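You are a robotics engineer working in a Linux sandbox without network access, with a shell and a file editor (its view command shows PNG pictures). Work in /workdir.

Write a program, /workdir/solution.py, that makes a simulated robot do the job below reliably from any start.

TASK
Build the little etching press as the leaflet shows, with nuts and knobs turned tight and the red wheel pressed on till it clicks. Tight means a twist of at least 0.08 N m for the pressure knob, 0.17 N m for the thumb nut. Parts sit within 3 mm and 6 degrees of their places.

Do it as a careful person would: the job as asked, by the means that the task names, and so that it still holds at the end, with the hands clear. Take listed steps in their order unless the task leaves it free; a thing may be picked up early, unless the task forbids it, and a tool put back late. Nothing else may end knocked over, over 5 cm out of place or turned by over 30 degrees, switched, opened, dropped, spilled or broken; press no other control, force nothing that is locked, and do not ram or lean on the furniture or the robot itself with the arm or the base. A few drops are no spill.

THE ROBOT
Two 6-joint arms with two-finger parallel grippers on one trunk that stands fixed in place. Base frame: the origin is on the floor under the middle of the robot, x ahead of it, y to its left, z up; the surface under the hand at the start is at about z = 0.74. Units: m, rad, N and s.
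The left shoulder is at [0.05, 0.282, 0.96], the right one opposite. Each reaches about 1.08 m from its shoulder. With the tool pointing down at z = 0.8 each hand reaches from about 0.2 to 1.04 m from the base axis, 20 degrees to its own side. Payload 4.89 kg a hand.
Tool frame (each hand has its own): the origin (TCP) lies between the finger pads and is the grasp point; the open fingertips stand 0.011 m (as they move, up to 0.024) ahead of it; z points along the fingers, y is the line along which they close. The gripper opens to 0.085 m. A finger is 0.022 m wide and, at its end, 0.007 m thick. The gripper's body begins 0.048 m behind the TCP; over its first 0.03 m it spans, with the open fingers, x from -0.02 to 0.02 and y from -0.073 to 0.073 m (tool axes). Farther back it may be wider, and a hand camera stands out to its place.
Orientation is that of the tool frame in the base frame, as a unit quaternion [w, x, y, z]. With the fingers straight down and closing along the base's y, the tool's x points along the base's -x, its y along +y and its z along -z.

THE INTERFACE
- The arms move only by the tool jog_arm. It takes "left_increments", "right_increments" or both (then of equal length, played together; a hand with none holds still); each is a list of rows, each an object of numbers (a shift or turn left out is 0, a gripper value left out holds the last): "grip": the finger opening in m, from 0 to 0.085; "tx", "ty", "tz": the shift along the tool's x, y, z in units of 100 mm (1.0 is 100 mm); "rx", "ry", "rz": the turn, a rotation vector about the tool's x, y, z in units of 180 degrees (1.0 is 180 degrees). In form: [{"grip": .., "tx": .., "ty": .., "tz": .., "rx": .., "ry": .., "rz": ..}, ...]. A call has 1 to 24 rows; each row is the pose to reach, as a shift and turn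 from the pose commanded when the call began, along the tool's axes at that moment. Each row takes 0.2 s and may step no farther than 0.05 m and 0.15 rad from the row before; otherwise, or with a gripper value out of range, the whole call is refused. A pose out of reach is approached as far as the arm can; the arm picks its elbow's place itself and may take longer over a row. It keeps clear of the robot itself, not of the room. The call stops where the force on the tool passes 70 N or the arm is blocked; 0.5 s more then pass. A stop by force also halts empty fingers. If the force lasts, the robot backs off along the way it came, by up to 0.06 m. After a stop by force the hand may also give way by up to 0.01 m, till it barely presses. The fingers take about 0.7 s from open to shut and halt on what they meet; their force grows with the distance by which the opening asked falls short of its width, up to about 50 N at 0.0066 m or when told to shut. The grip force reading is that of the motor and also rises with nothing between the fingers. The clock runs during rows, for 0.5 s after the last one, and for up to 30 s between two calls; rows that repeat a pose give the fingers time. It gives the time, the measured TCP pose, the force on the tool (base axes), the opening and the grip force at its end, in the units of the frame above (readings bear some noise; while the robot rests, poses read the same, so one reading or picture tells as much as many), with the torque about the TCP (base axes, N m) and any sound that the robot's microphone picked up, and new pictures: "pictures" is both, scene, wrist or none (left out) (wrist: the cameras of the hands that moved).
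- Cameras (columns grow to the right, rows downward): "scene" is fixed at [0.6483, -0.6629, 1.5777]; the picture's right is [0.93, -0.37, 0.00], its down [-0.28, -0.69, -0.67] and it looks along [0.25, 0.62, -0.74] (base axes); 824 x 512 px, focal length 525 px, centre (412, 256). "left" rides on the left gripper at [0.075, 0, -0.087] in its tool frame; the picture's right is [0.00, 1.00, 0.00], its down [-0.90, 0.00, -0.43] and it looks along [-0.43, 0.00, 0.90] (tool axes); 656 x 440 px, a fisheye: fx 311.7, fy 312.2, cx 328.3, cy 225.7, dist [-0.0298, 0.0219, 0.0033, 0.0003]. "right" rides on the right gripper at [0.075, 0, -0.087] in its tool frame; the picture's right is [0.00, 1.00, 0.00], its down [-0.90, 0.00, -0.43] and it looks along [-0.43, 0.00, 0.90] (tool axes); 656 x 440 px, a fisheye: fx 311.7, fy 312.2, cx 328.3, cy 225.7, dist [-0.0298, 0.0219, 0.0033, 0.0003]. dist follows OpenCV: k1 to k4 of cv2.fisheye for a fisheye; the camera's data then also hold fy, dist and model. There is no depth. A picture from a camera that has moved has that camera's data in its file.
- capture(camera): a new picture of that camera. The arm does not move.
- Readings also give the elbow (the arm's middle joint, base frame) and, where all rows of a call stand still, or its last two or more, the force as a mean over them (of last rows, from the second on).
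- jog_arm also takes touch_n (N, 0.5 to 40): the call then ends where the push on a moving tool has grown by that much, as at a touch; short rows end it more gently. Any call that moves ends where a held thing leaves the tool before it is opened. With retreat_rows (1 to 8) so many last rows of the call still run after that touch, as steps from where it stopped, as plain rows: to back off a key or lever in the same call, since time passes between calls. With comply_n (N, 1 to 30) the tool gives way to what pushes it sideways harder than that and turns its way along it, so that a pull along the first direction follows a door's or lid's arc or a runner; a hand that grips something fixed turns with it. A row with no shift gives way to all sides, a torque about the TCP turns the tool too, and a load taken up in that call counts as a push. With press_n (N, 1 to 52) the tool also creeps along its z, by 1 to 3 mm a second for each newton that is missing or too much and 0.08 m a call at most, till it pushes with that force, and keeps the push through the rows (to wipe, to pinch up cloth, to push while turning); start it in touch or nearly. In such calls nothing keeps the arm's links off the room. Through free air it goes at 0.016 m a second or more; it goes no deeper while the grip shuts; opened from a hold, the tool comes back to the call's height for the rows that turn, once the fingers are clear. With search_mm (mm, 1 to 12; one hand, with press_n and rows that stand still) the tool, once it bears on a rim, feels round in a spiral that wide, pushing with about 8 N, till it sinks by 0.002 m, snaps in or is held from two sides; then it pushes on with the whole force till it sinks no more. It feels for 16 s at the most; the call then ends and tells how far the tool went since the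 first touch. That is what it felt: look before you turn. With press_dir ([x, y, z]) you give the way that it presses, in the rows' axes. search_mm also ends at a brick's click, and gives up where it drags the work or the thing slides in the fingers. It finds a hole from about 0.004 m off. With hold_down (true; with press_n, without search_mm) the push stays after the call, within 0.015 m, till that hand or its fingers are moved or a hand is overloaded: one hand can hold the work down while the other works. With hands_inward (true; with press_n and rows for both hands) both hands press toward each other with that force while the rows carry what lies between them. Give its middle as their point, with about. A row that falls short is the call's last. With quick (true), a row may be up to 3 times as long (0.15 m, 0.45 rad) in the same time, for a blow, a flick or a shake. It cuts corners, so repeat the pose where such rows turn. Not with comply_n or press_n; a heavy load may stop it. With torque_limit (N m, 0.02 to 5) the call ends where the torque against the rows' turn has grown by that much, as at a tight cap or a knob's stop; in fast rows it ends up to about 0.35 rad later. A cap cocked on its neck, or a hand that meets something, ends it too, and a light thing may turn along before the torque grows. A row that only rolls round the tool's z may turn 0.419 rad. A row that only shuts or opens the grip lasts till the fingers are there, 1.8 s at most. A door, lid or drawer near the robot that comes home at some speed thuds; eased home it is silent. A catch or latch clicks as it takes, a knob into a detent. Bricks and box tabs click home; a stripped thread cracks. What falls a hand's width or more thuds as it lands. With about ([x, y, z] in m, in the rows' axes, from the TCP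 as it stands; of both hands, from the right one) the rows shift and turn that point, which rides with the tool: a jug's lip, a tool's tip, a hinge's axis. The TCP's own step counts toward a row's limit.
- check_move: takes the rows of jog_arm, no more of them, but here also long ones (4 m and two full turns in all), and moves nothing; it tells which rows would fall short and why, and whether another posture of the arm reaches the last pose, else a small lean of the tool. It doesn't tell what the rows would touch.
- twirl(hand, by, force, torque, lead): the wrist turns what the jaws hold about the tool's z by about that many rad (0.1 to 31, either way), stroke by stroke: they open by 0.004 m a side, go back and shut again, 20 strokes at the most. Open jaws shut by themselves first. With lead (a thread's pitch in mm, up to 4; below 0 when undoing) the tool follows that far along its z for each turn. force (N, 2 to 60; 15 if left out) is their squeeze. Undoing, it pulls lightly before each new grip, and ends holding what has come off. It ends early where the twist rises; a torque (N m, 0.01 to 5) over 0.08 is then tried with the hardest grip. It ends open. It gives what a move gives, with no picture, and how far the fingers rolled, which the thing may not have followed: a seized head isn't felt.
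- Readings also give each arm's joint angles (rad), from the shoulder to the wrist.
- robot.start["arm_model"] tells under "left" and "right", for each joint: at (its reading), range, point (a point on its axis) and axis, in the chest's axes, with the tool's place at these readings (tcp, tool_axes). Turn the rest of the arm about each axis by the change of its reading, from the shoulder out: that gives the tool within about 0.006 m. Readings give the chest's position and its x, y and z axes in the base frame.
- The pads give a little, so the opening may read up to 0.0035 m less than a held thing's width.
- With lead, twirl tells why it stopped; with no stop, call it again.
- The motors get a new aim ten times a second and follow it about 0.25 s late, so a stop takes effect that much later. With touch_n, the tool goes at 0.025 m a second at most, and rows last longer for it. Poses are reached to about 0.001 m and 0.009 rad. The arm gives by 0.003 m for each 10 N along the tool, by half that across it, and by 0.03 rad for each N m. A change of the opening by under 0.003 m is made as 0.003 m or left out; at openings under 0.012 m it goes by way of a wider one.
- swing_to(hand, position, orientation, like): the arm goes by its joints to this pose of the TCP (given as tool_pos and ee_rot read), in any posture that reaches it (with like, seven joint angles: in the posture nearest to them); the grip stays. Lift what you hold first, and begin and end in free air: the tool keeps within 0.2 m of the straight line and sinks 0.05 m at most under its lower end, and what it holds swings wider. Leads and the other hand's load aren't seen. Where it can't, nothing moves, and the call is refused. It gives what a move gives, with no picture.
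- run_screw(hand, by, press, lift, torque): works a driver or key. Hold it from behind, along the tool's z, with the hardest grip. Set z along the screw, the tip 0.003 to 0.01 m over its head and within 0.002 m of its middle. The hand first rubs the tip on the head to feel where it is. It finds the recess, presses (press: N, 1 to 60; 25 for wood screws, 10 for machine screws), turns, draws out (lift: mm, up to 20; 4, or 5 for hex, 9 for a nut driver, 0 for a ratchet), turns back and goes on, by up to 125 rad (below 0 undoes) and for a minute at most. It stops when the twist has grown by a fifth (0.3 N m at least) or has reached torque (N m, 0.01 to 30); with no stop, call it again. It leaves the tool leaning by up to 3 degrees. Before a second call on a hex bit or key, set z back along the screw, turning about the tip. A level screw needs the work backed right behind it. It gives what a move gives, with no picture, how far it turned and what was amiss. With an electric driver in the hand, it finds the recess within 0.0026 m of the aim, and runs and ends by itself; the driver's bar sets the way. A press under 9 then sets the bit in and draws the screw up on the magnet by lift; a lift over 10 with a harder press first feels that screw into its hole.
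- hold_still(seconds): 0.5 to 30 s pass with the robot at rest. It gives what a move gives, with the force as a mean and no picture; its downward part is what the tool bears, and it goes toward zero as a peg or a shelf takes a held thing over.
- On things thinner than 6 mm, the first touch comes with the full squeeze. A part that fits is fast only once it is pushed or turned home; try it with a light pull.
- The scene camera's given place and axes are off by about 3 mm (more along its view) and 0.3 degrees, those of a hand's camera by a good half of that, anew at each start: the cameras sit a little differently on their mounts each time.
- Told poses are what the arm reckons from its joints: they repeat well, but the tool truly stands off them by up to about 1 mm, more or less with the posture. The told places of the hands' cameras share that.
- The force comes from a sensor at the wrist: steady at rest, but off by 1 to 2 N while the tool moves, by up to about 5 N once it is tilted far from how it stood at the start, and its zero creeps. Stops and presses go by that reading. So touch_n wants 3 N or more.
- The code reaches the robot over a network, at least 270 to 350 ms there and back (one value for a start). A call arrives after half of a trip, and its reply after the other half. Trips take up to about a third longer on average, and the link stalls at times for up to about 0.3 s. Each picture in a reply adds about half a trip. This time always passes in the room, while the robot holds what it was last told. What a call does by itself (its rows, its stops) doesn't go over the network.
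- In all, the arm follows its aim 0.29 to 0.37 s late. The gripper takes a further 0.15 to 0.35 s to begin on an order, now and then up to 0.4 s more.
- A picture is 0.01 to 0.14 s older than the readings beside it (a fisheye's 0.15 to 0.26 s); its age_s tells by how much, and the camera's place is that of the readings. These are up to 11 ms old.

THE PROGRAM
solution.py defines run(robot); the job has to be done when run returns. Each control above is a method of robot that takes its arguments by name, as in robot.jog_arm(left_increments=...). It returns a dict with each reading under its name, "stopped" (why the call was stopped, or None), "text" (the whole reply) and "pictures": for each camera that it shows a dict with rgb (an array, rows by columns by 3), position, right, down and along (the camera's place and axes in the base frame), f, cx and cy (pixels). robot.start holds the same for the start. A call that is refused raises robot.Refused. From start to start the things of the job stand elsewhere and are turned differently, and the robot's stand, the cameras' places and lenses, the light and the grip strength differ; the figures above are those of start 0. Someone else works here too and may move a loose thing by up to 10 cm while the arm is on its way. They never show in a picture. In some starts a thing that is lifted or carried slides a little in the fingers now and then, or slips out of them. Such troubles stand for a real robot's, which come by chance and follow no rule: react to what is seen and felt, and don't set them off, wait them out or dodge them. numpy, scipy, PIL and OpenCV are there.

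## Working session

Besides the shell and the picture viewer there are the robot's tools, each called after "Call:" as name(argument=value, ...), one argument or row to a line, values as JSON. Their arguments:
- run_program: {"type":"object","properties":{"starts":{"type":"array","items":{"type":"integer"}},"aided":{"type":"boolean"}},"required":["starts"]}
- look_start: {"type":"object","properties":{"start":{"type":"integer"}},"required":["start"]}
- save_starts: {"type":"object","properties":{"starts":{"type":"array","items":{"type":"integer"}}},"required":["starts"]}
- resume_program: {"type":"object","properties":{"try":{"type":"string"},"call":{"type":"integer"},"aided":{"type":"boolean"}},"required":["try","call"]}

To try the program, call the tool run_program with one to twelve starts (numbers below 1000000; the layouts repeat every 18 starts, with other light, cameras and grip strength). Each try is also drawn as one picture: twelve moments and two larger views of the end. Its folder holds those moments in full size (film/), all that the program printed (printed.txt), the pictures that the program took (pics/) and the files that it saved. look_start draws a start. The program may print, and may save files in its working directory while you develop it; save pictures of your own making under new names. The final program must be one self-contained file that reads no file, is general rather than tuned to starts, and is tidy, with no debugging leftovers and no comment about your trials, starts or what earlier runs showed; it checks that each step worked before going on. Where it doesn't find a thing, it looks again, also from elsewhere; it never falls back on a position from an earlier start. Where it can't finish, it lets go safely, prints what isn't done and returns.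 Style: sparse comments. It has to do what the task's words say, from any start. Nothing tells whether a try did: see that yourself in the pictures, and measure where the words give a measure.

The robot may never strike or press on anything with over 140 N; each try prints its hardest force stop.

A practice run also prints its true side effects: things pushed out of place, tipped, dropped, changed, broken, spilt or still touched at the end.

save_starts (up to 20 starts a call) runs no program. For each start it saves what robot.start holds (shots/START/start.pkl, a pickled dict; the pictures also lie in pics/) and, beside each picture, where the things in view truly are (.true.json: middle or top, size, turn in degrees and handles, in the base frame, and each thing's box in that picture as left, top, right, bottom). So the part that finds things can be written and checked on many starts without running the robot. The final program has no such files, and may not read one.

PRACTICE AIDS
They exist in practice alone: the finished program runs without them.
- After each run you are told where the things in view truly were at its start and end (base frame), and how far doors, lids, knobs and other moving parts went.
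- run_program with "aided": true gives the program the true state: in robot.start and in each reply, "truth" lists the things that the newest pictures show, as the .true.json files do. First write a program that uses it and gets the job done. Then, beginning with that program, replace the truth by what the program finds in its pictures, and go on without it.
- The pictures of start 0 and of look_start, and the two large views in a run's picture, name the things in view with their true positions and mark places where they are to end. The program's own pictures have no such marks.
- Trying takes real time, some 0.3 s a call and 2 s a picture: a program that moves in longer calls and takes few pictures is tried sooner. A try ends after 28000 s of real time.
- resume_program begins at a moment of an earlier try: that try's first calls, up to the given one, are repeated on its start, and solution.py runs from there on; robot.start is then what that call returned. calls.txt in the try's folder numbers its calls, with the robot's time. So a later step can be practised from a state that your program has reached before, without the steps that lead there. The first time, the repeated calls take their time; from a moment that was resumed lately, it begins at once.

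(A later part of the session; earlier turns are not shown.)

```bash
cd /workdir; wc -l src/*.py; ls work; ls runs | tail -40; free -m
```

```text
  213 src/a_geom.py
  145 src/b_view.py
  149 src/c_parts.py
  132 src/d_arm.py
  190 src/e_plan.py
  264 src/f_find.py
  140 src/g_bench.py
  124 src/h_hand.py
  116 src/i_screw.py
  218 src/j_build.py
 1691 total
_all.py
build.py
cache
cam.py
dev.py
devtools.py
ed.py
kin.py
lg.sh
lib0.py
m.png
m0.png
m1.png
m2.png
mkseed.py
mo.py
mont.py
seed.pkl
t_cal.py
t_col.py
t_d2.py
t_d3.py
t_d4.py
t_dbg.py
t_dims.py
t_f.py
t_g.py
t_h.py
t_nut.py
t_p2.py
t_pl.py
t_plan.py
t_press.py
t_rol.py
t_stroke.py
t_sv.py
t_vol.py
t_w.py
t_wh.py
t_z.py
tail_a.py
tail_b.py
tail_c.py
tail_d.py
tail_e.py
tail_f.py
tail_full.py
tail_g.py
tail_part.py
tail_survey.py
017_start11
017_start13
017_start2
017_start3
017_start4
017_start5
017_start6
017_start7
017_start8
017_start9
018_start21
018_start22
018_start23
018_start25
018_start26
018_start27
018_start28
018_start30
018_start31
018_start32
018_start34
018_start35
019_start0
019_start21
019_start23
019_start25
020_start0
020_start21
021_start1
021_start10
021_start11
021_start13
021_start2
021_start30
021_start4
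021_start5
021_start6
021_start7
021_start8
021_start9
               total        used        free      shared  buff/cache   available
Mem:            3984         350        3514          13         342        3634
Swap:              0           0           0
```

```bash
cd /workdir/src; cat a_geom.py b_view.py c_parts.py
```

```text
"""Builds the little etching press with two arms, guided by the hand cameras."""
import collections
import functools
import itertools

import cv2
import numpy as np
from scipy.spatial.transform import Rotation

MM = 0.001
X, Y, Z = np.eye(3)


# ---------------------------------------------------------------- geometry

def unit(v):
    v = np.asarray(v, float)
    return v / (np.linalg.norm(v, axis=-1, keepdims=True) + 1e-12)


def dot(a, b):
    return (a * b).sum(-1)


def spin(vector):
    return cv2.Rodrigues(np.asarray(vector, float))[0]


def turn(axis, degrees):
    return spin(unit(axis) * np.radians(degrees))


def rotvec(R):
    return Rotation.from_matrix(R).as_rotvec()


def pose(p=(0, 0, 0), R=np.eye(3)):
    T = np.eye(4)
    T[:3, :3], T[:3, 3] = R, p
    return T


def inverse(T):
    return pose(-T[:3, :3].T @ T[:3, 3], T[:3, :3].T)


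def apply(T, points):
    return np.asarray(points) @ T[:3, :3].T + T[:3, 3]


def shifted(T, by):
    return pose(T[:3, 3] + by, T[:3, :3])


def turned(T, R, about=None):
    about = T[:3, 3] if about is None else about
    return pose(about + R @ (T[:3, 3] - about), R @ T[:3, :3])


def angle(a, b):
    return np.degrees(np.arccos(np.clip(unit(a) @ unit(b), -1, 1)))


def align(a, b):
    """The smallest rotation that takes direction a to b."""
    axis = np.cross(a, b)
    return turn(axis if np.linalg.norm(axis) > 1e-9 else np.cross(a, [0.6, 0.48, 0.64]), angle(a, b))


def gap(A, B):
    return np.linalg.norm(A[:3, 3] - B[:3, 3]), np.linalg.norm(rotvec(A[:3, :3].T @ B[:3, :3]))


def between(A, B, share):
    R = A[:3, :3] @ spin(rotvec(A[:3, :3].T @ B[:3, :3]) * share)
    return pose(A[:3, 3] + (B[:3, 3] - A[:3, 3]) * share, R)


def span(limits):
    return (-limits, limits) if np.isscalar(limits) else limits


def box(x, y, z, look):
    """A box between limits in mm; one number stands for plus and minus."""
    ends = np.array([span(x), span(y), span(z)], float) * MM
    return False, np.eye(3), ends.mean(1), (ends[:, 1] - ends[:, 0]) / 2, look


def rod(axis, limits, radius, look, at=(0, 0, 0)):
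    """A cylinder along an axis, in mm."""
    low, high = span(limits)
    centre = (np.array(at, float) + axis * (low + high) / 2) * MM
    return True, align(Z, axis), centre, np.array([radius, radius, (high - low) / 2]) * MM, look


class Shape:
    """A set of boxes and cylinders."""

    def __init__(self, solids):
        self.solids = list(solids)
        self.round, self.R, self.c, self.half, self.look = (np.array(a) for a in zip(*self.solids))

    def at(self, T):
        return Shape(zip(self.round, T[:3, :3] @ self.R, apply(T, self.c), self.half, self.look))

    def __add__(self, other):
        return Shape(self.solids + other.solids)

    def near(self, point, reach):
        keep = np.linalg.norm(self.c - point, axis=1) - np.linalg.norm(self.half, axis=1) < reach
        keep[0] = True
        return Shape(itertools.compress(self.solids, keep))

    def distance(self, points):
        """Signed distance of each point to the nearest solid."""
        q = (points[None] - self.c[:, None]) @ self.R
        d = np.abs(q) - self.half[:, None]
        d[self.round, :, 0] = np.hypot(q[self.round, :, 0], q[self.round, :, 1]) - self.half[self.round, :1]
        d[self.round, :, 1] = -1
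        return (np.linalg.norm(np.maximum(d, 0), axis=2) + np.minimum(d.max(2), 0)).min(0)

    def cast(self, eye, rays):
        """Distance, solid and surface normal where each ray first hits."""
        o, d, h = (eye - self.c)[:, None] @ self.R, rays[None] @ self.R + 1e-12, self.half[:, None]
        middle, spread = -o / d, h / np.abs(d)
        r = self.round
        a = d[r, :, 0] ** 2 + d[r, :, 1] ** 2
        b = (o[r, :, 0] * d[r, :, 0] + o[r, :, 1] * d[r, :, 1]) / a
        square = b * b - (o[r, :, 0] ** 2 + o[r, :, 1] ** 2 - h[r, :, 0] ** 2) / a
        middle[r, :, :2] = -b[..., None]
        spread[r, :, :2] = (np.sign(square) * np.sqrt(np.abs(square)))[..., None]
        enter = middle - spread
        t = enter.max(2)
        t[(t > (middle + spread).min(2)) | (t < 0)] = 9.0
        solid, ray = t.argmin(0), np.arange(len(rays))
        t, face, local = t[solid, ray], enter[solid, ray].argmax(1), d[solid, ray]
        normal = -np.eye(3)[face] * np.sign(local)
        wall = r[solid] & (face < 2)
        normal[wall] = unit((o[solid, 0] + local * t[:, None])[wall] * [1, 1, 0])
        return t, solid, (self.R[solid] @ normal[..., None])[..., 0]

    def edges(self, eye, step):
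        """Points and tangents along all edges and outlines, hidden ones included."""
        points, tangents = [], []
        for is_round, R, c, h, _ in self.solids:
            h, lines = h + 0.02 * MM, []
            if is_round:
                a = np.linspace(0, 2 * np.pi, max(12, int(2 * np.pi * h[0] / step)), endpoint=False)
                ring = np.stack([np.cos(a), np.sin(a), 0 * a], 1)
                e = (eye - c) @ R
                for end in (-1, 1) if h[2] > 0.5 * MM else (np.sign(e[2]),):
                    points.append((ring * h[0] + Z * h[2] * end) @ R.T + c)
                    tangents.append(ring[:, [1, 0, 2]] * [-1, 1, 0] @ R.T)
                if np.hypot(*e[:2]) > h[0]:
                    for a in np.arctan2(e[1], e[0]) + np.arccos(h[0] / np.hypot(*e[:2])) * np.array([-1, 1]):
                        lines.append((np.array([np.cos(a), np.sin(a), 0]) * h[0], 2))
            else:
                lines = [(np.roll([0, a, b], k) * h, k) for k in range(3) for a in (-1, 1) for b in (-1, 1)]
            for start, k in lines:
                count = int(2 * h[k] / step + 0.3)
                if count:
                    along = ((np.arange(count) + 0.5) / count * 2 - 1) * h[k]
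                    points.append(R @ start + c + along[:, None] * R[:, k])
                    tangents.append(np.tile(R[:, k], (count, 1)))
        return np.vstack(points), np.vstack(tangents)

    def showing(self, eye, points, tangents):
        """Which of these edge points the shape itself lets the eye see as edges."""
        depth = np.linalg.norm(points - eye, axis=1)
        aside = unit(np.cross(points - eye, tangents)) * 0.25 * MM
        (t0, _, _), (t1, s1, n1), (t2, s2, n2) = (self.cast(eye, unit(points + aside * k - eye)) for k in (0, 1, -1))
        keep = (t0 > depth - 0.4 * MM) & (np.minimum(t1, t2) < 8) & (np.abs(dot(unit(points - eye), tangents)) < 0.97)
        return keep & ((np.abs(t1 - t2) > 4 * MM) | (dot(n1, n2) < 0.7) | (self.look[s1] != self.look[s2]))

    def outline(self, view, others, step):
        """The edges that show in a picture, as points and tangents."""
        eye = view.eye
        points, tangents = self.edges(eye, step)
        keep = view.inside(view.project(points))
        if keep.any():
            keep[keep] = self.showing(eye, points[keep], tangents[keep])
        depth = np.linalg.norm(points - eye, axis=1)
        aside = unit(np.cross(points - eye, tangents)) * 1.25 * MM
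        for cover, wide in ((others, 0), (view.hand, 1), (view.hand, -1)):
            if cover and keep.any():
                keep[keep] = cover.cast(eye, unit(points + aside * wide - eye)[keep])[0] > depth[keep] - 1.5 * MM
        return points[keep], tangents[keep]

    def skin(self, step):
        """Points all over the surface."""
        points = []
        for is_round, R, c, h, _ in self.solids:
            axes = [np.linspace(-1, 1, int(np.ceil(2 * s / step)) + 1) for s in h]
            p = np.stack(np.meshgrid(*axes), -1).reshape(-1, 3)
            p = p[np.abs(p).max(1) > 0.999]
            if is_round:
                p[:, :2] = unit(p[:, :2]) * np.abs(p[:, :2]).max(1, keepdims=True)
            points.append(p * h @ R.T + c)
        return np.vstack(points)


class Wire:
    """Straight edges that are always in sight."""

    def __init__(self, ends):
        self.ends = np.asarray(ends, float)

    def at(self, T):
        return Wire(apply(T, self.ends))

    def outline(self, view, others, step):
        lines = [np.linspace(a, b, int(np.linalg.norm(b - a) / step) + 2) for a, b in self.ends]
        return np.vstack(lines), np.vstack([np.tile(unit(p[-1] - p[0]), (len(p), 1)) for p in lines])


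# ---------------------------------------------------------------- cameras

class View:
    """A picture with its camera's pose and lens."""

    def __init__(self, picture):
        u, _, vt = np.linalg.svd(np.array([picture["right"], picture["down"], picture["along"]], float).T)
        self.T = pose(picture["position"], u @ vt)
        self.focal = np.array([picture["f"], picture.get("fy", picture["f"])], float)
        self.centre = np.array([picture["cx"], picture["cy"]], float)
        self.lens = np.array(picture["dist"], float) if picture.get("model") == "fisheye" else None
        self.rgb = picture["rgb"].astype(np.float32)
        self.soft = cv2.GaussianBlur(self.rgb, (0, 0), 0.7)
        self.hand = None

    def moved(self, T):
        other = object.__new__(View)
        other.__dict__.update(self.__dict__)
        other.T = T @ self.T
        other.hand = self.hand and self.hand.at(T)
        return other

    @property
    def eye(self):
        return self.T[:3, 3]

    def bend(self, theta):
        t, k = theta * theta, self.lens
        return 1 + t * (k[0] + t * (k[1] + t * (k[2] + t * k[3])))

    def project(self, points):
        q = (points - self.eye) @ self.T[:3, :3]
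        if self.lens is None:
            return q[..., :2] / np.maximum(q[..., 2:], 1e-6) * self.focal + self.centre
        r = np.hypot(q[..., :1], q[..., 1:2]) + 1e-12
        theta = np.arctan2(r, q[..., 2:])
        return q[..., :2] / r * theta * self.bend(theta) * self.focal + self.centre

    def inside(self, uv, margin=4):
        rows, columns = self.rgb.shape[:2]
        ok = (uv > margin).all(-1) & (uv < [columns - 1 - margin, rows - 1 - margin]).all(-1)
        return ok if self.lens is None else ok & (np.linalg.norm((uv - self.centre) / self.focal, axis=-1) < 1.0)

    def colours(self, uv):
        flat = uv.reshape(-1, 2).astype(np.float32)
        padded = np.resize(flat, (len(flat) // 512 + 1, 512, 2))
        found = cv2.remap(self.soft, padded, None, cv2.INTER_LINEAR, borderMode=cv2.BORDER_REPLICATE)
        return found.reshape(-1, 3)[:len(flat)].reshape(uv.shape[:-1] + (3,))

    def rays(self, uv):
        q = (uv - self.centre) / self.focal
        theta = r = np.linalg.norm(q, axis=-1, keepdims=True) + 1e-12
        for _ in range(6):
            theta = np.arctan(r) if self.lens is None else r / self.bend(theta)
        return np.concatenate([q / r * np.sin(theta), np.cos(theta)], -1) @ self.T[:3, :3].T

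    def open_sight(self):
        """Which pixels show something other than the hand, at a quarter of the picture's size."""
        rows, columns = self.rgb.shape[:2]
        uv = np.stack(np.meshgrid(np.arange(1.5, columns, 4), np.arange(1.5, rows, 4)), -1)
        clear = self.inside(uv)
        if self.hand:
            clear[clear] = self.hand.cast(self.eye, self.rays(uv[clear]))[0] > 8
        return cv2.erode(clear.astype(np.uint8), np.ones((3, 3), np.uint8)) > 0

    def shows(self, uv):
        cell = np.clip(uv / 4, 0, np.array(self.open_sight.shape[::-1]) - 1).astype(int)
        return self.inside(uv) & self.open_sight[cell[..., 1], cell[..., 0]]

    def across(self, points, tangents, reach):
        """Edge strength every half pixel across each edge, and the pixels that a shift of its point makes."""
        uv = self.project(points)
        along = unit(self.project(points + tangents * 1e-5) - uv)
        normal = along[:, ::-1] * [1, -1]
        line = uv[:, None] + normal[:, None] * np.arange(-reach - 1, reach + 1.1, 0.5)[:, None]
        left, mid, right = (self.colours(line + along[:, None] * k) for k in (-1.5, 0, 1.5))
        mean = (left + mid + right) / 3
        change = np.linalg.norm(mean[:, 3:-1] - mean[:, 1:-3], axis=2)
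        sideways = np.linalg.norm(right - left, axis=2)[:, 2:-2] / 3
        slope = np.stack([((self.project(points + axis * 1e-5) - uv) * normal).sum(1) for axis in np.eye(3)], 1)
        return change, sideways, slope / 1e-5


def edge_peaks(change, sideways, count=3):
    """Place in pixels and weight of the clearest edges on each profile."""
    before, mid, after = change[:, :-2], change[:, 1:-1], change[:, 2:]
    clear = np.maximum(mid - 1.5 * sideways[:, 1:-1] - 1, 0) * ((mid > before) & (mid >= after))
    place = np.arange(mid.shape[1]) - (mid.shape[1] - 1) / 2
    place = (place + (before - after) / (2 * np.minimum(before + after - 2 * mid, -1e-6))) / 2
    best = np.argsort(-clear, axis=1)[:, :count]
    clear = np.take_along_axis(clear, best, 1)
    return np.clip(np.take_along_axis(place, best, 1), -99, 99), clear / (clear + 6)


def twist(shift=(), about=(), mm=1.0, degrees=1.0):
    """Rows of the ways a thing may be off: along and about the given axes, each by its usual amount."""
    rows = [np.r_[a * MM * mm, 0, 0, 0] for a in shift] + [np.r_[0, 0, 0, a * np.radians(degrees)] for a in about]
    return np.array(rows)


def nudge(T, motion):
    return pose(T[:3, 3] + motion[:3], spin(motion[3:]) @ T[:3, :3])


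def measure(views, shape, T, others, reach, step):
    """For all edge points: profiles, and pixels per unit of motion of the shape."""
    placed, found = shape.at(T), []
    for view in views:
        points, tangents = placed.outline(view, others, step)
        if len(points):
            change, sideways, slope = view.across(points, tangents, reach)
            found.append((change, sideways, np.hstack([slope, np.cross(points - T[:3, 3], slope)])))
    return [np.vstack(a) for a in zip(*found)]


def fit(views, shape, T, freedom, others=None, reaches=(8, 3), step=2.5 * MM):
    """Moves the shape within its freedom till its edges lie on the pictures'. Gives the pose and their support."""
    total, support = np.zeros(len(freedom)), 0.0
    draws = np.random.default_rng(0).normal(size=(1500, len(freedom)))
    for reach in reaches:
        found = measure(views, shape, T, others, reach, step)
        if not found or len(found[0]) < 12:
            return T, 0.0
        change, sideways, J = found[0], found[1], found[2] @ freedom.T
        place, weight = edge_peaks(change, sideways)
        x = np.zeros(len(freedom))
        if reach > 4:
            grid = np.arange(-reach - 1, reach + 1.1, 0.5)
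            field = (weight[..., None] * np.exp(-(grid - place[..., None]) ** 2 / 3)).max(1)
            scale = np.minimum(1, 0.4 * reach / (np.sqrt((J ** 2).mean(0)) + 1e-9))
            for shrink in (1, 0.35):
                tries = np.vstack([x, x + draws * scale * shrink])
                index = np.clip(np.rint((tries @ J.T + reach + 1) * 2).astype(int), 0, len(grid) - 1)
                x = tries[(field[np.arange(len(J)), index].sum(1) - ((tries + total) ** 2).sum(1)).argmax()]
        for sigma in (1.6, 1.3, 1.0, 0.8, 0.7, 0.7, 0.6, 0.6):
            share = weight * np.exp(-(place - (J @ x)[:, None]) ** 2 / (2 * sigma ** 2))
            trust = share / (share.sum(1, keepdims=True) + 0.15) * weight / 2
            x = np.linalg.solve((J.T * trust.sum(1)) @ J + np.eye(len(x)), J.T @ (trust * place).sum(1) - total)
        support = float((weight * np.exp(-(place - (J @ x)[:, None]) ** 2 / 2)).max(1).mean())
        total += x
        T = nudge(T, x @ freedom)
    return T, support


# ---------------------------------------------------------------- the hand

HALF_OUTLINE = np.array([
    [(-11, 42.7, -21), (-11, 42.7, 6)], [(-7, 42.6, 10.8), (7, 42.6, 10.8)], [(10, 44.3, 8.9), (10, 48.3, 9)],
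    [(11, 49, 7), (11, 49.1, 2)], [(11, 44.5, -26.5), (11, 49, -26.6)], [(11, 8.2, -49.1), (11, 14.7, -49.1)],
    [(11, 1.3, -50.8), (11, 6.4, -49.5)], [(19.5, 29.4, -49.5), (19.5, 20.9, -59.4)]]) * MM
OPEN_HAND = Wire(np.vstack([HALF_OUTLINE, HALF_OUTLINE * [1, -1, 1]]))


def mount_error(views):
    """Where the open fingers seem to stand, in views that are given in the tool's frame."""
    freedom = twist((X, Y, Z), (X, Y, Z), 1.5, 0.17)
    starts = [pose(np.array(p) * MM) for p in itertools.product((-2, 2), repeat=3)]
    found = [fit(views[:2], OPEN_HAND, T, freedom, reaches=(12, 6, 3), step=1.5 * MM) for T in starts]
    best = max(found, key=lambda f: f[1])[0]
    return fit(views, OPEN_HAND, pose(best[:3, 3]), freedom, reaches=(3, 3, 2), step=0.5 * MM)


def tip_of(width):
    """How far the fingertips stand ahead of the TCP at this opening."""
    return (np.sqrt(57.5 ** 2 - (width / MM / 2 - 5.7) ** 2) - 33) * MM


def link(a, b, half_x, thickness):
    a, b = np.r_[0, a] * MM, np.r_[0, b] * MM
    half = np.array([half_x * MM, thickness / 2 * MM, np.linalg.norm(b - a) / 2])
    return False, align(Z, unit(b - a)), (a + b) / 2, half, "hand"


@functools.lru_cache(maxsize=None)
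def hand_model(width_mm):
    """The hand at this opening, with points on the fingertips and on the rest."""
    h, t = width_mm / 2, tip_of(width_mm * MM) / MM
    tips, rest = [], [box(20, 42, (-90, -48), "hand"), rod(Z, (-245, -92), 39, "hand"),
                      box((-55, -30), 20, (-120, -80), "hand"), box((64, 100), 16, (-113, -80), "hand"),
                      box((36, 72), 9, (-122, -97), "hand")]
    for s in (-1, 1):
        elbow = (s * (63 + h * 0.12), -62 - h * 0.5)
        tips += [box(11, sorted((s * h, s * (h + 7.5))), (t - 37.5, t), "hand"),
                 box(11, sorted((s * h, s * (h + 13))), (t - 38, t - 6), "hand")]
        rest += [link((s * (h + 4), t - 45), (s * (h + 31), t - 47), 13.5, 14),
                 link((s * (h + 27), t - 45), elbow, 13.5, 12), link(elbow, (s * 35, -80), 10, 16),
                 link((s * (h + 9), t - 50), (s * 13, -77), 19.5, 12)]
    return Shape(tips + rest), Shape(tips).skin(5.5 * MM), Shape(rest).skin(16 * MM)


def hand_at(width):
    return hand_model(int(round(width / MM)))


# ---------------------------------------------------------------- the kit
# All in the axes of the finished press: x along the rollers, away from the wheel; y along the bed; z up.

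PAIRS = list(itertools.product((-1, 1), repeat=2))
STUD_TOP = 146 * MM
RACK_TOP, BOARD_TOP, TABLE_TOP = -4.3 * MM, -12 * MM, -21 * MM

BASE = Shape([box(57, 100, (-10, 0), "blue")]
             + [box(29.3, sorted((k * 78, k * 92)), (0, 50), "blue") for k in (-1, 1)]
             + [box(sorted((j * 29.3, j * 35.7)), sorted((k * 78, k * 92)), (0, 55.5), "blue") for j, k in PAIRS]
             + [rod(Z, (0, 146), 2.8, "steel", (j * 45, k * 40, 0)) for j, k in PAIRS])
HOLDER = Shape([box((-170, -140), (-370, -270), (-12, 8), "rack")]
               + [rod(Z, (7.5, 8.1), 4.8, "dark", (-155, y, 0)) for y in (-350, -290)])
BOARD = Shape([box((-205, 145), 400, (-21, -12), "wood")])
RACKS = Shape([box((45, 95), (y - 18, y + 18), (-12, -7), "rack") for y in (-171, -241)]
              + [box((105 + k * 10.7 - 3, 105 + k * 10.7 + 3), (y - 40, y + 40), (-12, -2), "rack")
                 for y in (200, 335) for k in (-1, 1)]
              + [box((81 + k * 11 - 3, 81 + k * 11 + 3), (-355, -307), (-12, 0), "rack") for k in (-1, 1)])
RESTS = Shape(box((x - 20, x + 20), (270 + k * y - 6, 270 + k * y + 6), (-12, -4), "rack")
              for x, y in ((-152, 50), (-67, 50), (22, 70)) for k in (-1, 1))
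TABLE = Shape([box((-265, 500), 900, (-50, -21), "table")])
KEEP_OUT = Shape([(False, turn(Y, 25), np.array([0.262, -0.25, 0.105]), np.array([0.05, 0.3, 0.2]), "air"),
                  box(250, (450, 900), (-19, 60), "air")])
FURNITURE = TABLE + BOARD + HOLDER + RACKS + RESTS


def patch(x, y, z):
    """Points, in mm, where the finger pads may bear."""
    axes = [np.linspace(*span(s), int(np.ptp(span(s)) / 1.5) + 1) for s in (x, y, z)]
    return np.stack(np.meshgrid(*axes), -1).reshape(-1, 3)


class Hold:
    """A way to close the fingers on a part: along which axis, how wide, and around which points."""

    def __init__(self, axis, width, anchors, bearing, depths, asides=(0,), cost=0.0):
        self.axis, self.width, self.cost = axis, width * MM, cost
        self.anchors, self.bearing = np.array(anchors, float) * MM, bearing * MM
        self.offsets = [(d * MM, u * MM) for d in depths for u in asides]


class Kind:
    """A kind of part: its shape, the ways to hold it, the sides that may lie up, and its symmetry."""

    def __init__(self, name, solids, middle, holds, ups=(Z,), axis=None, flips=True, racked=False):
        self.name, self.shape, self.holds, self.ups, self.racked = name, Shape(solids), holds, ups, racked
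        self.middle = np.array(middle, float) * MM
        self.skin = self.shape.skin(4 * MM)
        self.size = np.ptp(self.skin, axis=0).max()
        self.core = Shape((r, R, c, h - 2 * MM, look) for r, R, c, h, look in solids if h.min() > 2 * MM).skin(6 * MM)
        spins = [turn(axis, a) for a in range(0, 360, 15)] if axis is not None else [np.eye(3)]
        self.alike = np.array([pose(R=F @ S) for F in ([np.eye(3), turn(Z, 180)] if flips else [np.eye(3)])
                               for S in spins])


def slab(name, length, width, height, look, places):
    hold = Hold(X, width, [(0, k * y, height) for y in places for k in (-1, 1)], patch(0, length / 2, (0, height)),
                (1, 2.2, 3.6) if height < 6 else (5, 7, 10))
    return Kind(name, [box(width / 2, length / 2, (0, height), look)], (0, 0, height / 2), [hold], racked=True)


ROLLER = [rod(X, 33, 16, "steel"), rod(X, 37, 9, "steel"), rod(X, 54, 6.5, "steel")]
ROLLER_HOLD = Hold(Y, 32, [(x, 0, 0) for x in (-18, -12, -6, 0, 6, 12, 18)], patch(33, 0, 1.5), (5, 8))
FRAME_LEGS = np.vstack([patch(0, (-52, -8), (60, 119)), patch(0, (8, 52), (60, 119))])
CORNERS = (-6, 0, 6)

FRAME = Kind("side frame",
             [box(7, 7.4, (0, 26), "blue")] + [box(7, sorted((k * 7.4, k * 52)), (0, 119), "blue") for k in (-1, 1)]
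             + [rod(Z, (118.5, 119.1), 3.3, "dark", (0, k * 40, 0)) for k in (-1, 1)],
             (0, 0, 57), [Hold(X, 14, [(0, y, 119) for y in (-22, -10, 0, 10, 22)], FRAME_LEGS, (22, 30))], (Z, X))
DRIVE_ROLLER = Kind("drive roller", ROLLER + [rod(X, (-72, -54), 4.8, "brass")], (0, 0, 0), [ROLLER_HOLD],
                    axis=X, flips=False)
TOP_ROLLER = Kind("top roller", ROLLER, (0, 0, 0), [ROLLER_HOLD], axis=X)
BED = slab("press bed", 210, 56, 8, "brown", (62, 63.5, 65, 105))
GREY_FELT = slab("grey felt", 160, 52, 5, "grey", (70, 73, 76))
CREAM_FELT = slab("cream felt", 160, 52, 5, "cream", (70, 73, 76))
BLOCK = Kind("bearing block",
             [box(7.8, 6.8, (0, 22), "brass"), rod(Z, (21.5, 22.1), 4, "slate")]
             + [box(sorted((k * 7.8, k * 10.5)), 13, (4, 22), "brass") for k in (-1, 1)], (0, 0, 12),
             [Hold(X, 21, [(0, 0, 13)], patch(0, 13, (4, 22)), (-3, -1, 1, 4, 7), CORNERS),
              Hold(Y, 26, [(0, 0, 13)], np.vstack([patch((k * 9, k * 9), 0, (4, 22)) for k in (-1, 1)]),
                   (-1, 1, 4, 7), (-4, 0, 4), 1.0)], (Z, X, Y, -Z))
BAR = Kind("bridge bar",
           [box(9, 52, (0, 12), "steel"), rod(Z, (11.5, 12.05), 8, "brass"), rod(Z, (11.5, 12.1), 4, "dark")]
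           + [rod(Z, (11.5, 12.1), 3.7, "dark", (0, k * 40, 0)) for k in (-1, 1)], (0, 0, 6),
           [Hold(X, 18, [(0, y, 6) for y in (-54, -40, -20, 0, 20, 40, 54)], patch(0, 52, (0, 12)), (-1, 1.5, 4), CORNERS)],
           (Z, X, -Z))
NUT = Kind("thumb nut",
           [rod(Z, (4, 13), 12.4, "brass"), rod(Z, (0, 4), 7, "brass"), rod(Z, (12.5, 13.1), 2.9, "dark"),
            rod(Z, (-0.1, 0.5), 2.9, "dark")], (0, 0, 8),
           [Hold(X, 24.4, [(0, 0, 8.5)], patch(0, 1.5, (4, 13)), (2, 3.5, 5, 6.7, 9), CORNERS)], (Z, X, -Z), Z, False)
KNOB = Kind("pressure knob",
            [rod(Z, (32, 46), 13.3, "black"), rod(Z, (18, 32), 6, "steel"), rod(Z, (0, 18), 3.7, "steel")], (0, 0, 30),
            [Hold(X, 26.6, [(0, 0, 39)], patch(0, 1.5, (32, 46)), (2, 4, 6, 9), CORNERS)],
            (Z, X + 0.29 * Z, -Z), Z, False)
WHEEL = Kind("red wheel", [rod(X, 7, 26.9, "red"), rod(X, (-8.5, 0), 9, "brass")], (0, 0, 0),
             [Hold(Y, 54, [(0, 0, 0)], patch(7, 0, 1.5), (5, 8, 11), CORNERS)], (Z, -X, X), X, False)
```

```bash
cd /workdir/src; cat d_arm.py e_plan.py
```

```text
# ---------------------------------------------------------------- the arms

class Trouble(Exception):
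    """A step did not work out."""


UPPER_ARM, FOREARM, SIDEWAYS, WRIST, HAND_LENGTH = 0.425, 0.392, 0.134, 0.1, 0.242
JOINTS = [0, 1, 3, 4, 5, 6]
WIDE_OPEN = 0.085


class Arm:
    def __init__(self, robot, name):
        self.robot, self.name, self.side = robot, name, 1 if name == "right" else -1
        model = robot.start["arm_model"][name]
        self.root = np.array(model["point"][0]) + robot.start["chest position"]
        self.limits = np.array(model["range"])[JOINTS] + [0.1, -0.1]
        self.limits[2, 0], self.limits[4] = 0.3, (0.5, np.pi - 0.5)
        self.heard = ""
        self.read(robot.start)
        self.told_mount = self.mount = inverse(self.T) @ View(robot.start["pictures"][name]).T
        self.aim, self.opening, self.part = self.T, WIDE_OPEN, None

    def read(self, reply):
        self.reply, self.heard = reply, self.heard + str(reply.get("heard", ""))
        value = lambda key: np.array(reply[f"{self.name}_{key}"], float)
        self.T = pose(value("tool_pos"), Rotation.from_quat(np.roll(value("ee_rot"), -1)).as_matrix())
        self.force, self.torque = value("wrist_force"), value("wrist_torque")
        self.width, self.q = float(value("width")), value("joint angles")[JOINTS]
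        return reply

    def joints_for(self, T):
        """Joint angles with the elbow up for one or many poses; NaN where out of reach."""
        x, z = T[..., :3, 0], T[..., :3, 2]
        w = T[..., :3, 3] - HAND_LENGTH * z - self.root
        with np.errstate(invalid="ignore"):
            heading = np.arctan2(w[..., 1], w[..., 0]) - self.side * np.arcsin(SIDEWAYS / np.hypot(w[..., 0], w[..., 1]))
            u = np.stack([np.cos(heading), np.sin(heading), 0 * heading], -1)
            v = np.cross(Z, u)
            n = unit(np.cross(z, v))
            out, up = dot(w - WRIST * n, u), (w - WRIST * n)[..., 2]
            elbow = np.arccos((out ** 2 + up ** 2 - UPPER_ARM ** 2 - FOREARM ** 2) / (2 * UPPER_ARM * FOREARM))
            lift = np.arctan2(out, up) - np.arctan2(FOREARM * np.sin(elbow), UPPER_ARM + FOREARM * np.cos(elbow))
            q = np.stack([self.side * heading, lift, elbow, lift + elbow + np.arctan2(n[..., 2], dot(n, u)),
                          np.arccos(self.side * dot(z, v)),
                          self.side * np.arctan2(dot(np.cross(x, n), z), -dot(x, n))], -1)
            q[~((q > self.limits[:, 0]) & (q < self.limits[:, 1])).all(-1)] = np.nan
        return q

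    def links_at(self, q):
        """The tool's pose at these joint angles, and points along the forearm and wrist."""
        u = turn(Z, np.degrees(self.side * q[0])) @ X
        v, fore, dip = np.cross(Z, u), q[1] + q[2], q[1] + q[2] - q[3]
        elbow = self.root + UPPER_ARM * (np.sin(q[1]) * u + np.cos(q[1]) * Z)
        end = elbow + FOREARM * (np.sin(fore) * u + np.cos(fore) * Z)
        n = np.cos(dip) * u - np.sin(dip) * Z
        z = self.side * v * np.cos(q[4]) + np.cross(v, n) * np.sin(q[4])
        x = spin(z * self.side * q[5]) @ -n
        bend = end + self.side * SIDEWAYS * v
        T = pose(bend + WRIST * n + HAND_LENGTH * z, np.array([x, np.cross(z, x), z]).T)
        return T, np.array([(elbow + end) / 2, end, (end + bend) / 2, bend, bend + WRIST * n])

    def reaches(self, T):
        return not np.isnan(self.joints_for(T)[0])

    def drawn_in(self, T):
        """The nearest pose toward the shoulder that the arm reaches."""
        inward = unit((self.root - T[:3, 3]) * [1, 1, 0])
        return next((P for P in (shifted(T, inward * d) for d in np.arange(0, 0.2, 0.005)) if self.reaches(P)), None)

    def row(self, T):
        step = inverse(self.aim) @ T
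        values = np.r_[step[:3, 3] * 10, rotvec(step[:3, :3]) / np.pi]
        return dict(zip(("tx", "ty", "tz", "rx", "ry", "rz"), map(float, values)))

    def follow(self, path, opening=None, look=False, closing=None, **options):
        """Plays poses as rows. Gives the reason if the robot stopped early."""
        while path:
            now, path = path[:24], path[24:]
            rows = [self.row(T) for T in now]
            if opening is not None:
                self.opening = rows[0]["grip"] = float(np.clip(opening, 0, WIDE_OPEN))
            if closing is not None and not path:
                self.opening = rows[-1]["grip"] = float(closing)
            if look and not path:
                options["pictures"] = "wrist"
            self.read(self.robot.jog_arm(**{f"{self.name}_increments": rows}, **options))
            far, wide = gap(now[-1], self.T)
            if self.reply["stopped"] or "press_n" in options or far > 6 * MM or wide > 0.04:
                self.aim = self.T
            else:
                self.aim = now[-1] if options.keys() - {"pictures"} else between(now[-1], self.T, 0.25)
            if self.reply["stopped"]:
                return self.reply["stopped"]
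        return None

    def line(self, T, step=0.04, start=None):
        start = self.aim if start is None else start
        far, wide = gap(start, T)
        count = int(max(far / step, wide / 0.13)) + 1
        return [between(start, T, (k + 1) / count) for k in range(count)]

    def move(self, T, step=0.04, **options):
        return self.follow(self.line(T, step), **options)

    def grip(self, opening, **options):
        return self.follow([self.aim], opening, **options)

    def press(self, way, force, rows=2, **options):
        """Creeps along a direction till the hand pushes with this force."""
        direction = [float(v) for v in unit(way) @ self.aim[:3, :3]]
        return self.follow([self.aim] * rows, press_n=force, press_dir=direction, **options)

    def view(self):
        """The newest picture of this hand's camera, taken now if the last reply has none."""
        picture = self.reply.get("pictures", {}).get(self.name)
        view = View(picture or self.robot.capture(camera=self.name)["pictures"][self.name])
        view.camera, view.tool = self.name, view.T @ inverse(self.told_mount)
        view.T = view.tool @ self.mount
        view.hand = hand_at(self.width)[0].at(view.tool)
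        return view

    def calibrate(self, views):
        """Corrects the camera's mount by where the open fingers show in these views, and the views with it."""
        error, support = mount_error([view.moved(inverse(view.tool)) for view in views])
        if support > 0.5:
            self.mount = inverse(error) @ self.mount
        for view in views:
            view.T = view.tool @ self.mount
        return views


# ---------------------------------------------------------------- planning

DOWN = np.diag([-1.0, 1.0, -1.0])
LEANS = sorted({s * a for a in (0, 8, 15, 22, 30, 38, 45, 52, 60, 75, 90, 105, 120, 135, 150, 165, 180)
                for s in (-1, 1)} - {-180})
HOVER = 0.04


class Part:
    def __init__(self, kind, T):
        self.kind, self.T, self.way, self.built, self.doubted = kind, T, Z * HOVER, False, False
        self.grip = self.width = self.origin = None

    @property
    def middle(self):
        return apply(self.T, self.kind.middle)

    @property
    def shape(self):
        return self.kind.shape.at(self.T)


class Room:
    """Everything that a hand has to keep clear of."""

    def __init__(self, shape):
        self.shape = shape
        small = Shape(s for s in shape.solids if s[4] not in ("air", "table", "wood") and s[3].min() > 0.6 * MM)
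        self.points = small.edges(np.array([0.0, 0.0, 1.0]), 6 * MM)[0]

    def clearance(self, T, opening, load=None):
        """Free space around the hand at this pose, and around the points that it carries."""
        hand, tips, rest = hand_at(opening)
        centre = apply(T, [0, 0, -0.05])
        close = self.points[np.linalg.norm(self.points - centre, axis=1) < 0.16]
        free = min(0.05, self.shape.near(T[:3, 3], 0.11).distance(apply(T, tips)).min(),
                   self.shape.near(centre, 0.17).distance(apply(T, rest)).min() - 1.5 * MM)
        if len(close):
            free = min(free, hand.distance(apply(inverse(T), close)).min())
        if load is not None:
            free = min(free, self.shape.near(T[:3, 3], 0.25).distance(apply(T, load)).min())
        return free

    def along(self, path, opening, load, needs):
        """Whether each pose of a path has the free space it needs."""
        spare, last = -1.0, path[0]
        for T, need in zip(path, needs):
            far, wide = gap(last, T)
            spare, last = spare - far - 0.17 * wide, T
            if spare < need:
                spare = self.clearance(T, opening, load)
                if spare < need:
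                    return False
        return True


def joint_path(arm, start, goal, step):
    qa, qb = arm.joints_for(start), arm.joints_for(goal)
    qa = arm.q if np.isnan(qa[0]) else qa
    coarse = [arm.links_at(qa + (qb - qa) * s)[0] for s in np.linspace(0, 1, 9)]
    size = np.array([gap(a, b) for a, b in zip(coarse, coarse[1:])]).max(0) * 8
    count = int(max(size[0] / step, size[1] / (step * 3.2))) + 1
    return [arm.links_at(qa + (qb - qa) * k / count)[0] for k in range(1, count)] + [goal]


EXITS = [0 * Z] + [Z * rise for rise in (0.03, 0.07, 0.12, 0.17, 0.23, 0.29)] + [
    way * rise for way in (Z - 0.5 * X, Z - 1.5 * X, Z - 0.5 * Y, Z + 0.5 * Y) for rise in (0.04, 0.1, 0.2)]


def route(arm, room, goal, opening, step):
    """Poses that lead clear of everything to the goal: out, across and in."""
    load = None if arm.part is None else apply(inverse(arm.part.grip), arm.part.kind.shape.skin(9 * MM))
    ends = [(T[:3, 3], room.clearance(T, opening, load) - MM) for T in (arm.aim, goal)]

    def free(path, slope):
        needs = [min(0.012, *(c + slope * np.linalg.norm(T[:3, 3] - p) for p, c in ends)) for T in path]
        return room.along(path, opening, load, needs)

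    @functools.lru_cache(maxsize=None)
    def outside(end, k, slope):
        foot = (arm.aim, goal)[end]
        top = arm.drawn_in(shifted(foot, EXITS[k])) if k else foot
        return top if top is not None and (not k or free(arm.line(top, 0.01, foot), slope)) else None

    pairs = sorted(itertools.product(range(len(EXITS)), repeat=2), key=lambda ks: sum(np.abs(EXITS[k]).sum() for k in ks))
    for slope, (j, k) in itertools.product((0.2, 0.02), pairs):
        first, last = outside(0, j, slope), outside(1, k, slope)
        if first is not None and last is not None and free(joint_path(arm, first, last, 0.012), slope):
            out = arm.line(first, step) + [first] if j else []
            into = [last] + arm.line(goal, step, last) if k else []
            return out + joint_path(arm, first, last, step) + into
    raise Trouble("no free way for the arm")


@functools.lru_cache(maxsize=None)
def grips_of(kind):
    """Poses of the hand in the part's frame, their widths, and how poorly they hold."""
    found = []
    for hold in kind.holds:
        tip = tip_of(hold.width)
        rest = hand_at(hold.width)[2]
        for anchor, lean, (depth, aside) in itertools.product(hold.anchors, LEANS, hold.offsets):
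            z = turn(hold.axis, lean) @ -Z
            x = np.cross(hold.axis, z)
            G = pose(anchor - z * (tip - depth) - x * aside, np.array([x, hold.axis, z]).T)
            on = apply(inverse(G), hold.bearing)[:, ::2]
            on = on[(np.abs(on[:, 0]) < 11 * MM) & (on[:, 1] < tip) & (on[:, 1] > tip - 37 * MM)]
            if len(on) < 6:
                continue
            spread = np.linalg.norm(on.std(0)) / MM
            lever = np.linalg.norm(on.mean(0) - apply(inverse(G), kind.middle)[::2]) / MM
            off_pad = np.abs(on[:, 0].mean()) / MM
            cost = hold.cost + (5 + lever / 8) / spread + off_pad / 12 + 8 / len(on)
            if spread > 1.5 and kind.shape.distance(apply(G, rest)).min() > 3 * MM:
                found += [(G, hold.width, cost), (G @ pose(R=turn(Z, 180)), hold.width, cost)]
    return tuple(np.array(a) for a in zip(*found))


def strain(arm, hands, *ways):
    """How awkward these poses of the hand are, there and shifted along each way; infinite if out of reach."""
    lean = np.degrees(np.arccos(np.clip(-hands[..., 2, 2], -1, 1)))
    cost = np.where(lean < 77, (lean / 45) ** 2 + 6 * hands[..., 2, 1] ** 2, np.inf)
    for way in (0 * Z,) + ways:
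        moved = hands.copy()
        moved[..., :3, 3] += way
        q = arm.joints_for(moved)
        cost = cost + 4 * np.maximum(0.6 - q[..., 2], 0) + 0.04 * q[..., 5] ** 2 + np.maximum(np.abs(q[..., 5]) - 2.5, 0)
    return np.where(np.isnan(cost), np.inf, cost)


class Stop:
    """Where a part is taken or left: its possible poses there, and the straight way in from free space."""

    def __init__(self, poses, way, spare, margin=1.0 * MM):
        self.poses, self.way, self.spare, self.margin = np.array(poses), way, spare, margin

    def costs(self, arm, room, grips, widths):
        hands = self.poses[None] @ grips[:, None]
        cost = strain(arm, hands, self.way)
        ok = np.nonzero(np.isfinite(cost))
        if len(ok[0]):
            w = widths[ok[0]][:, None]
            corners = np.array([(x * 11 * MM, y, 1) for x, y in PAIRS]) * np.stack(
                [np.ones_like(w), w / 2 + 5 * MM, tip_of(w)], -1)
            points = corners @ hands[ok][:, :3, :3].swapaxes(1, 2) + hands[ok][:, None, :3, 3]
            near = room.shape.near(points.mean((0, 1)), np.ptp(points, axis=(0, 1)).max())
            free = np.concatenate([near.distance(p) for p in np.array_split(points.reshape(-1, 3), len(w) // 900 + 1)])
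            free = free.reshape(-1, 4).min(1)
            cost[ok] += np.where(free > self.margin, np.maximum(0, 1.5 - free / 0.002), np.inf)
        return hands, cost

    def opening(self, room, hand, width):
        """The widest opening with which the hand gets in and out here, or None."""
        path = [shifted(hand, self.way * s) for s in np.linspace(0, 1, int(np.linalg.norm(self.way) / 0.008) + 2)]
        needs = [self.margin] * len(path)
        if room.along(path, width, None, needs):
            return next((width + s for s in self.spare if room.along(path, width + s, None, needs)), None)
        return None


Visit = collections.namedtuple("Visit", "T way opening")
Plan = collections.namedtuple("Plan", "cost arm grip width visits")


def plan_grip(arms, room, choices, stops):
    """The best arm and grip that suit all the stops, or None."""
    grips, widths, base = choices
    tables = [[stop.costs(arm, room, grips, widths) for stop in stops] for arm in arms]
    totals = np.array([base + sum(cost.min(1) for _, cost in table) for table in tables])
    checked = {}
    for _ in range(5000):
        a, g = np.unravel_index(totals.argmin(), totals.shape)
        if not np.isfinite(totals[a, g]):
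            break
        visits = []
        for s, (stop, (hands, cost)) in enumerate(zip(stops, tables[a])):
            k = cost[g].argmin()
            key = (s, np.round(hands[g, k], 5).tobytes())
            if key not in checked:
                checked[key] = stop.opening(room, hands[g, k], widths[g])
            if checked[key] is None:
                cost[g, k] = np.inf
                totals[a, g] = base[g] + sum(c[g].min() for _, c in tables[a])
                break
            visits.append(Visit(stop.poses[k], stop.way, checked[key]))
        else:
            return Plan(totals[a, g], arms[a], grips[g], widths[g], visits)
    return None
```

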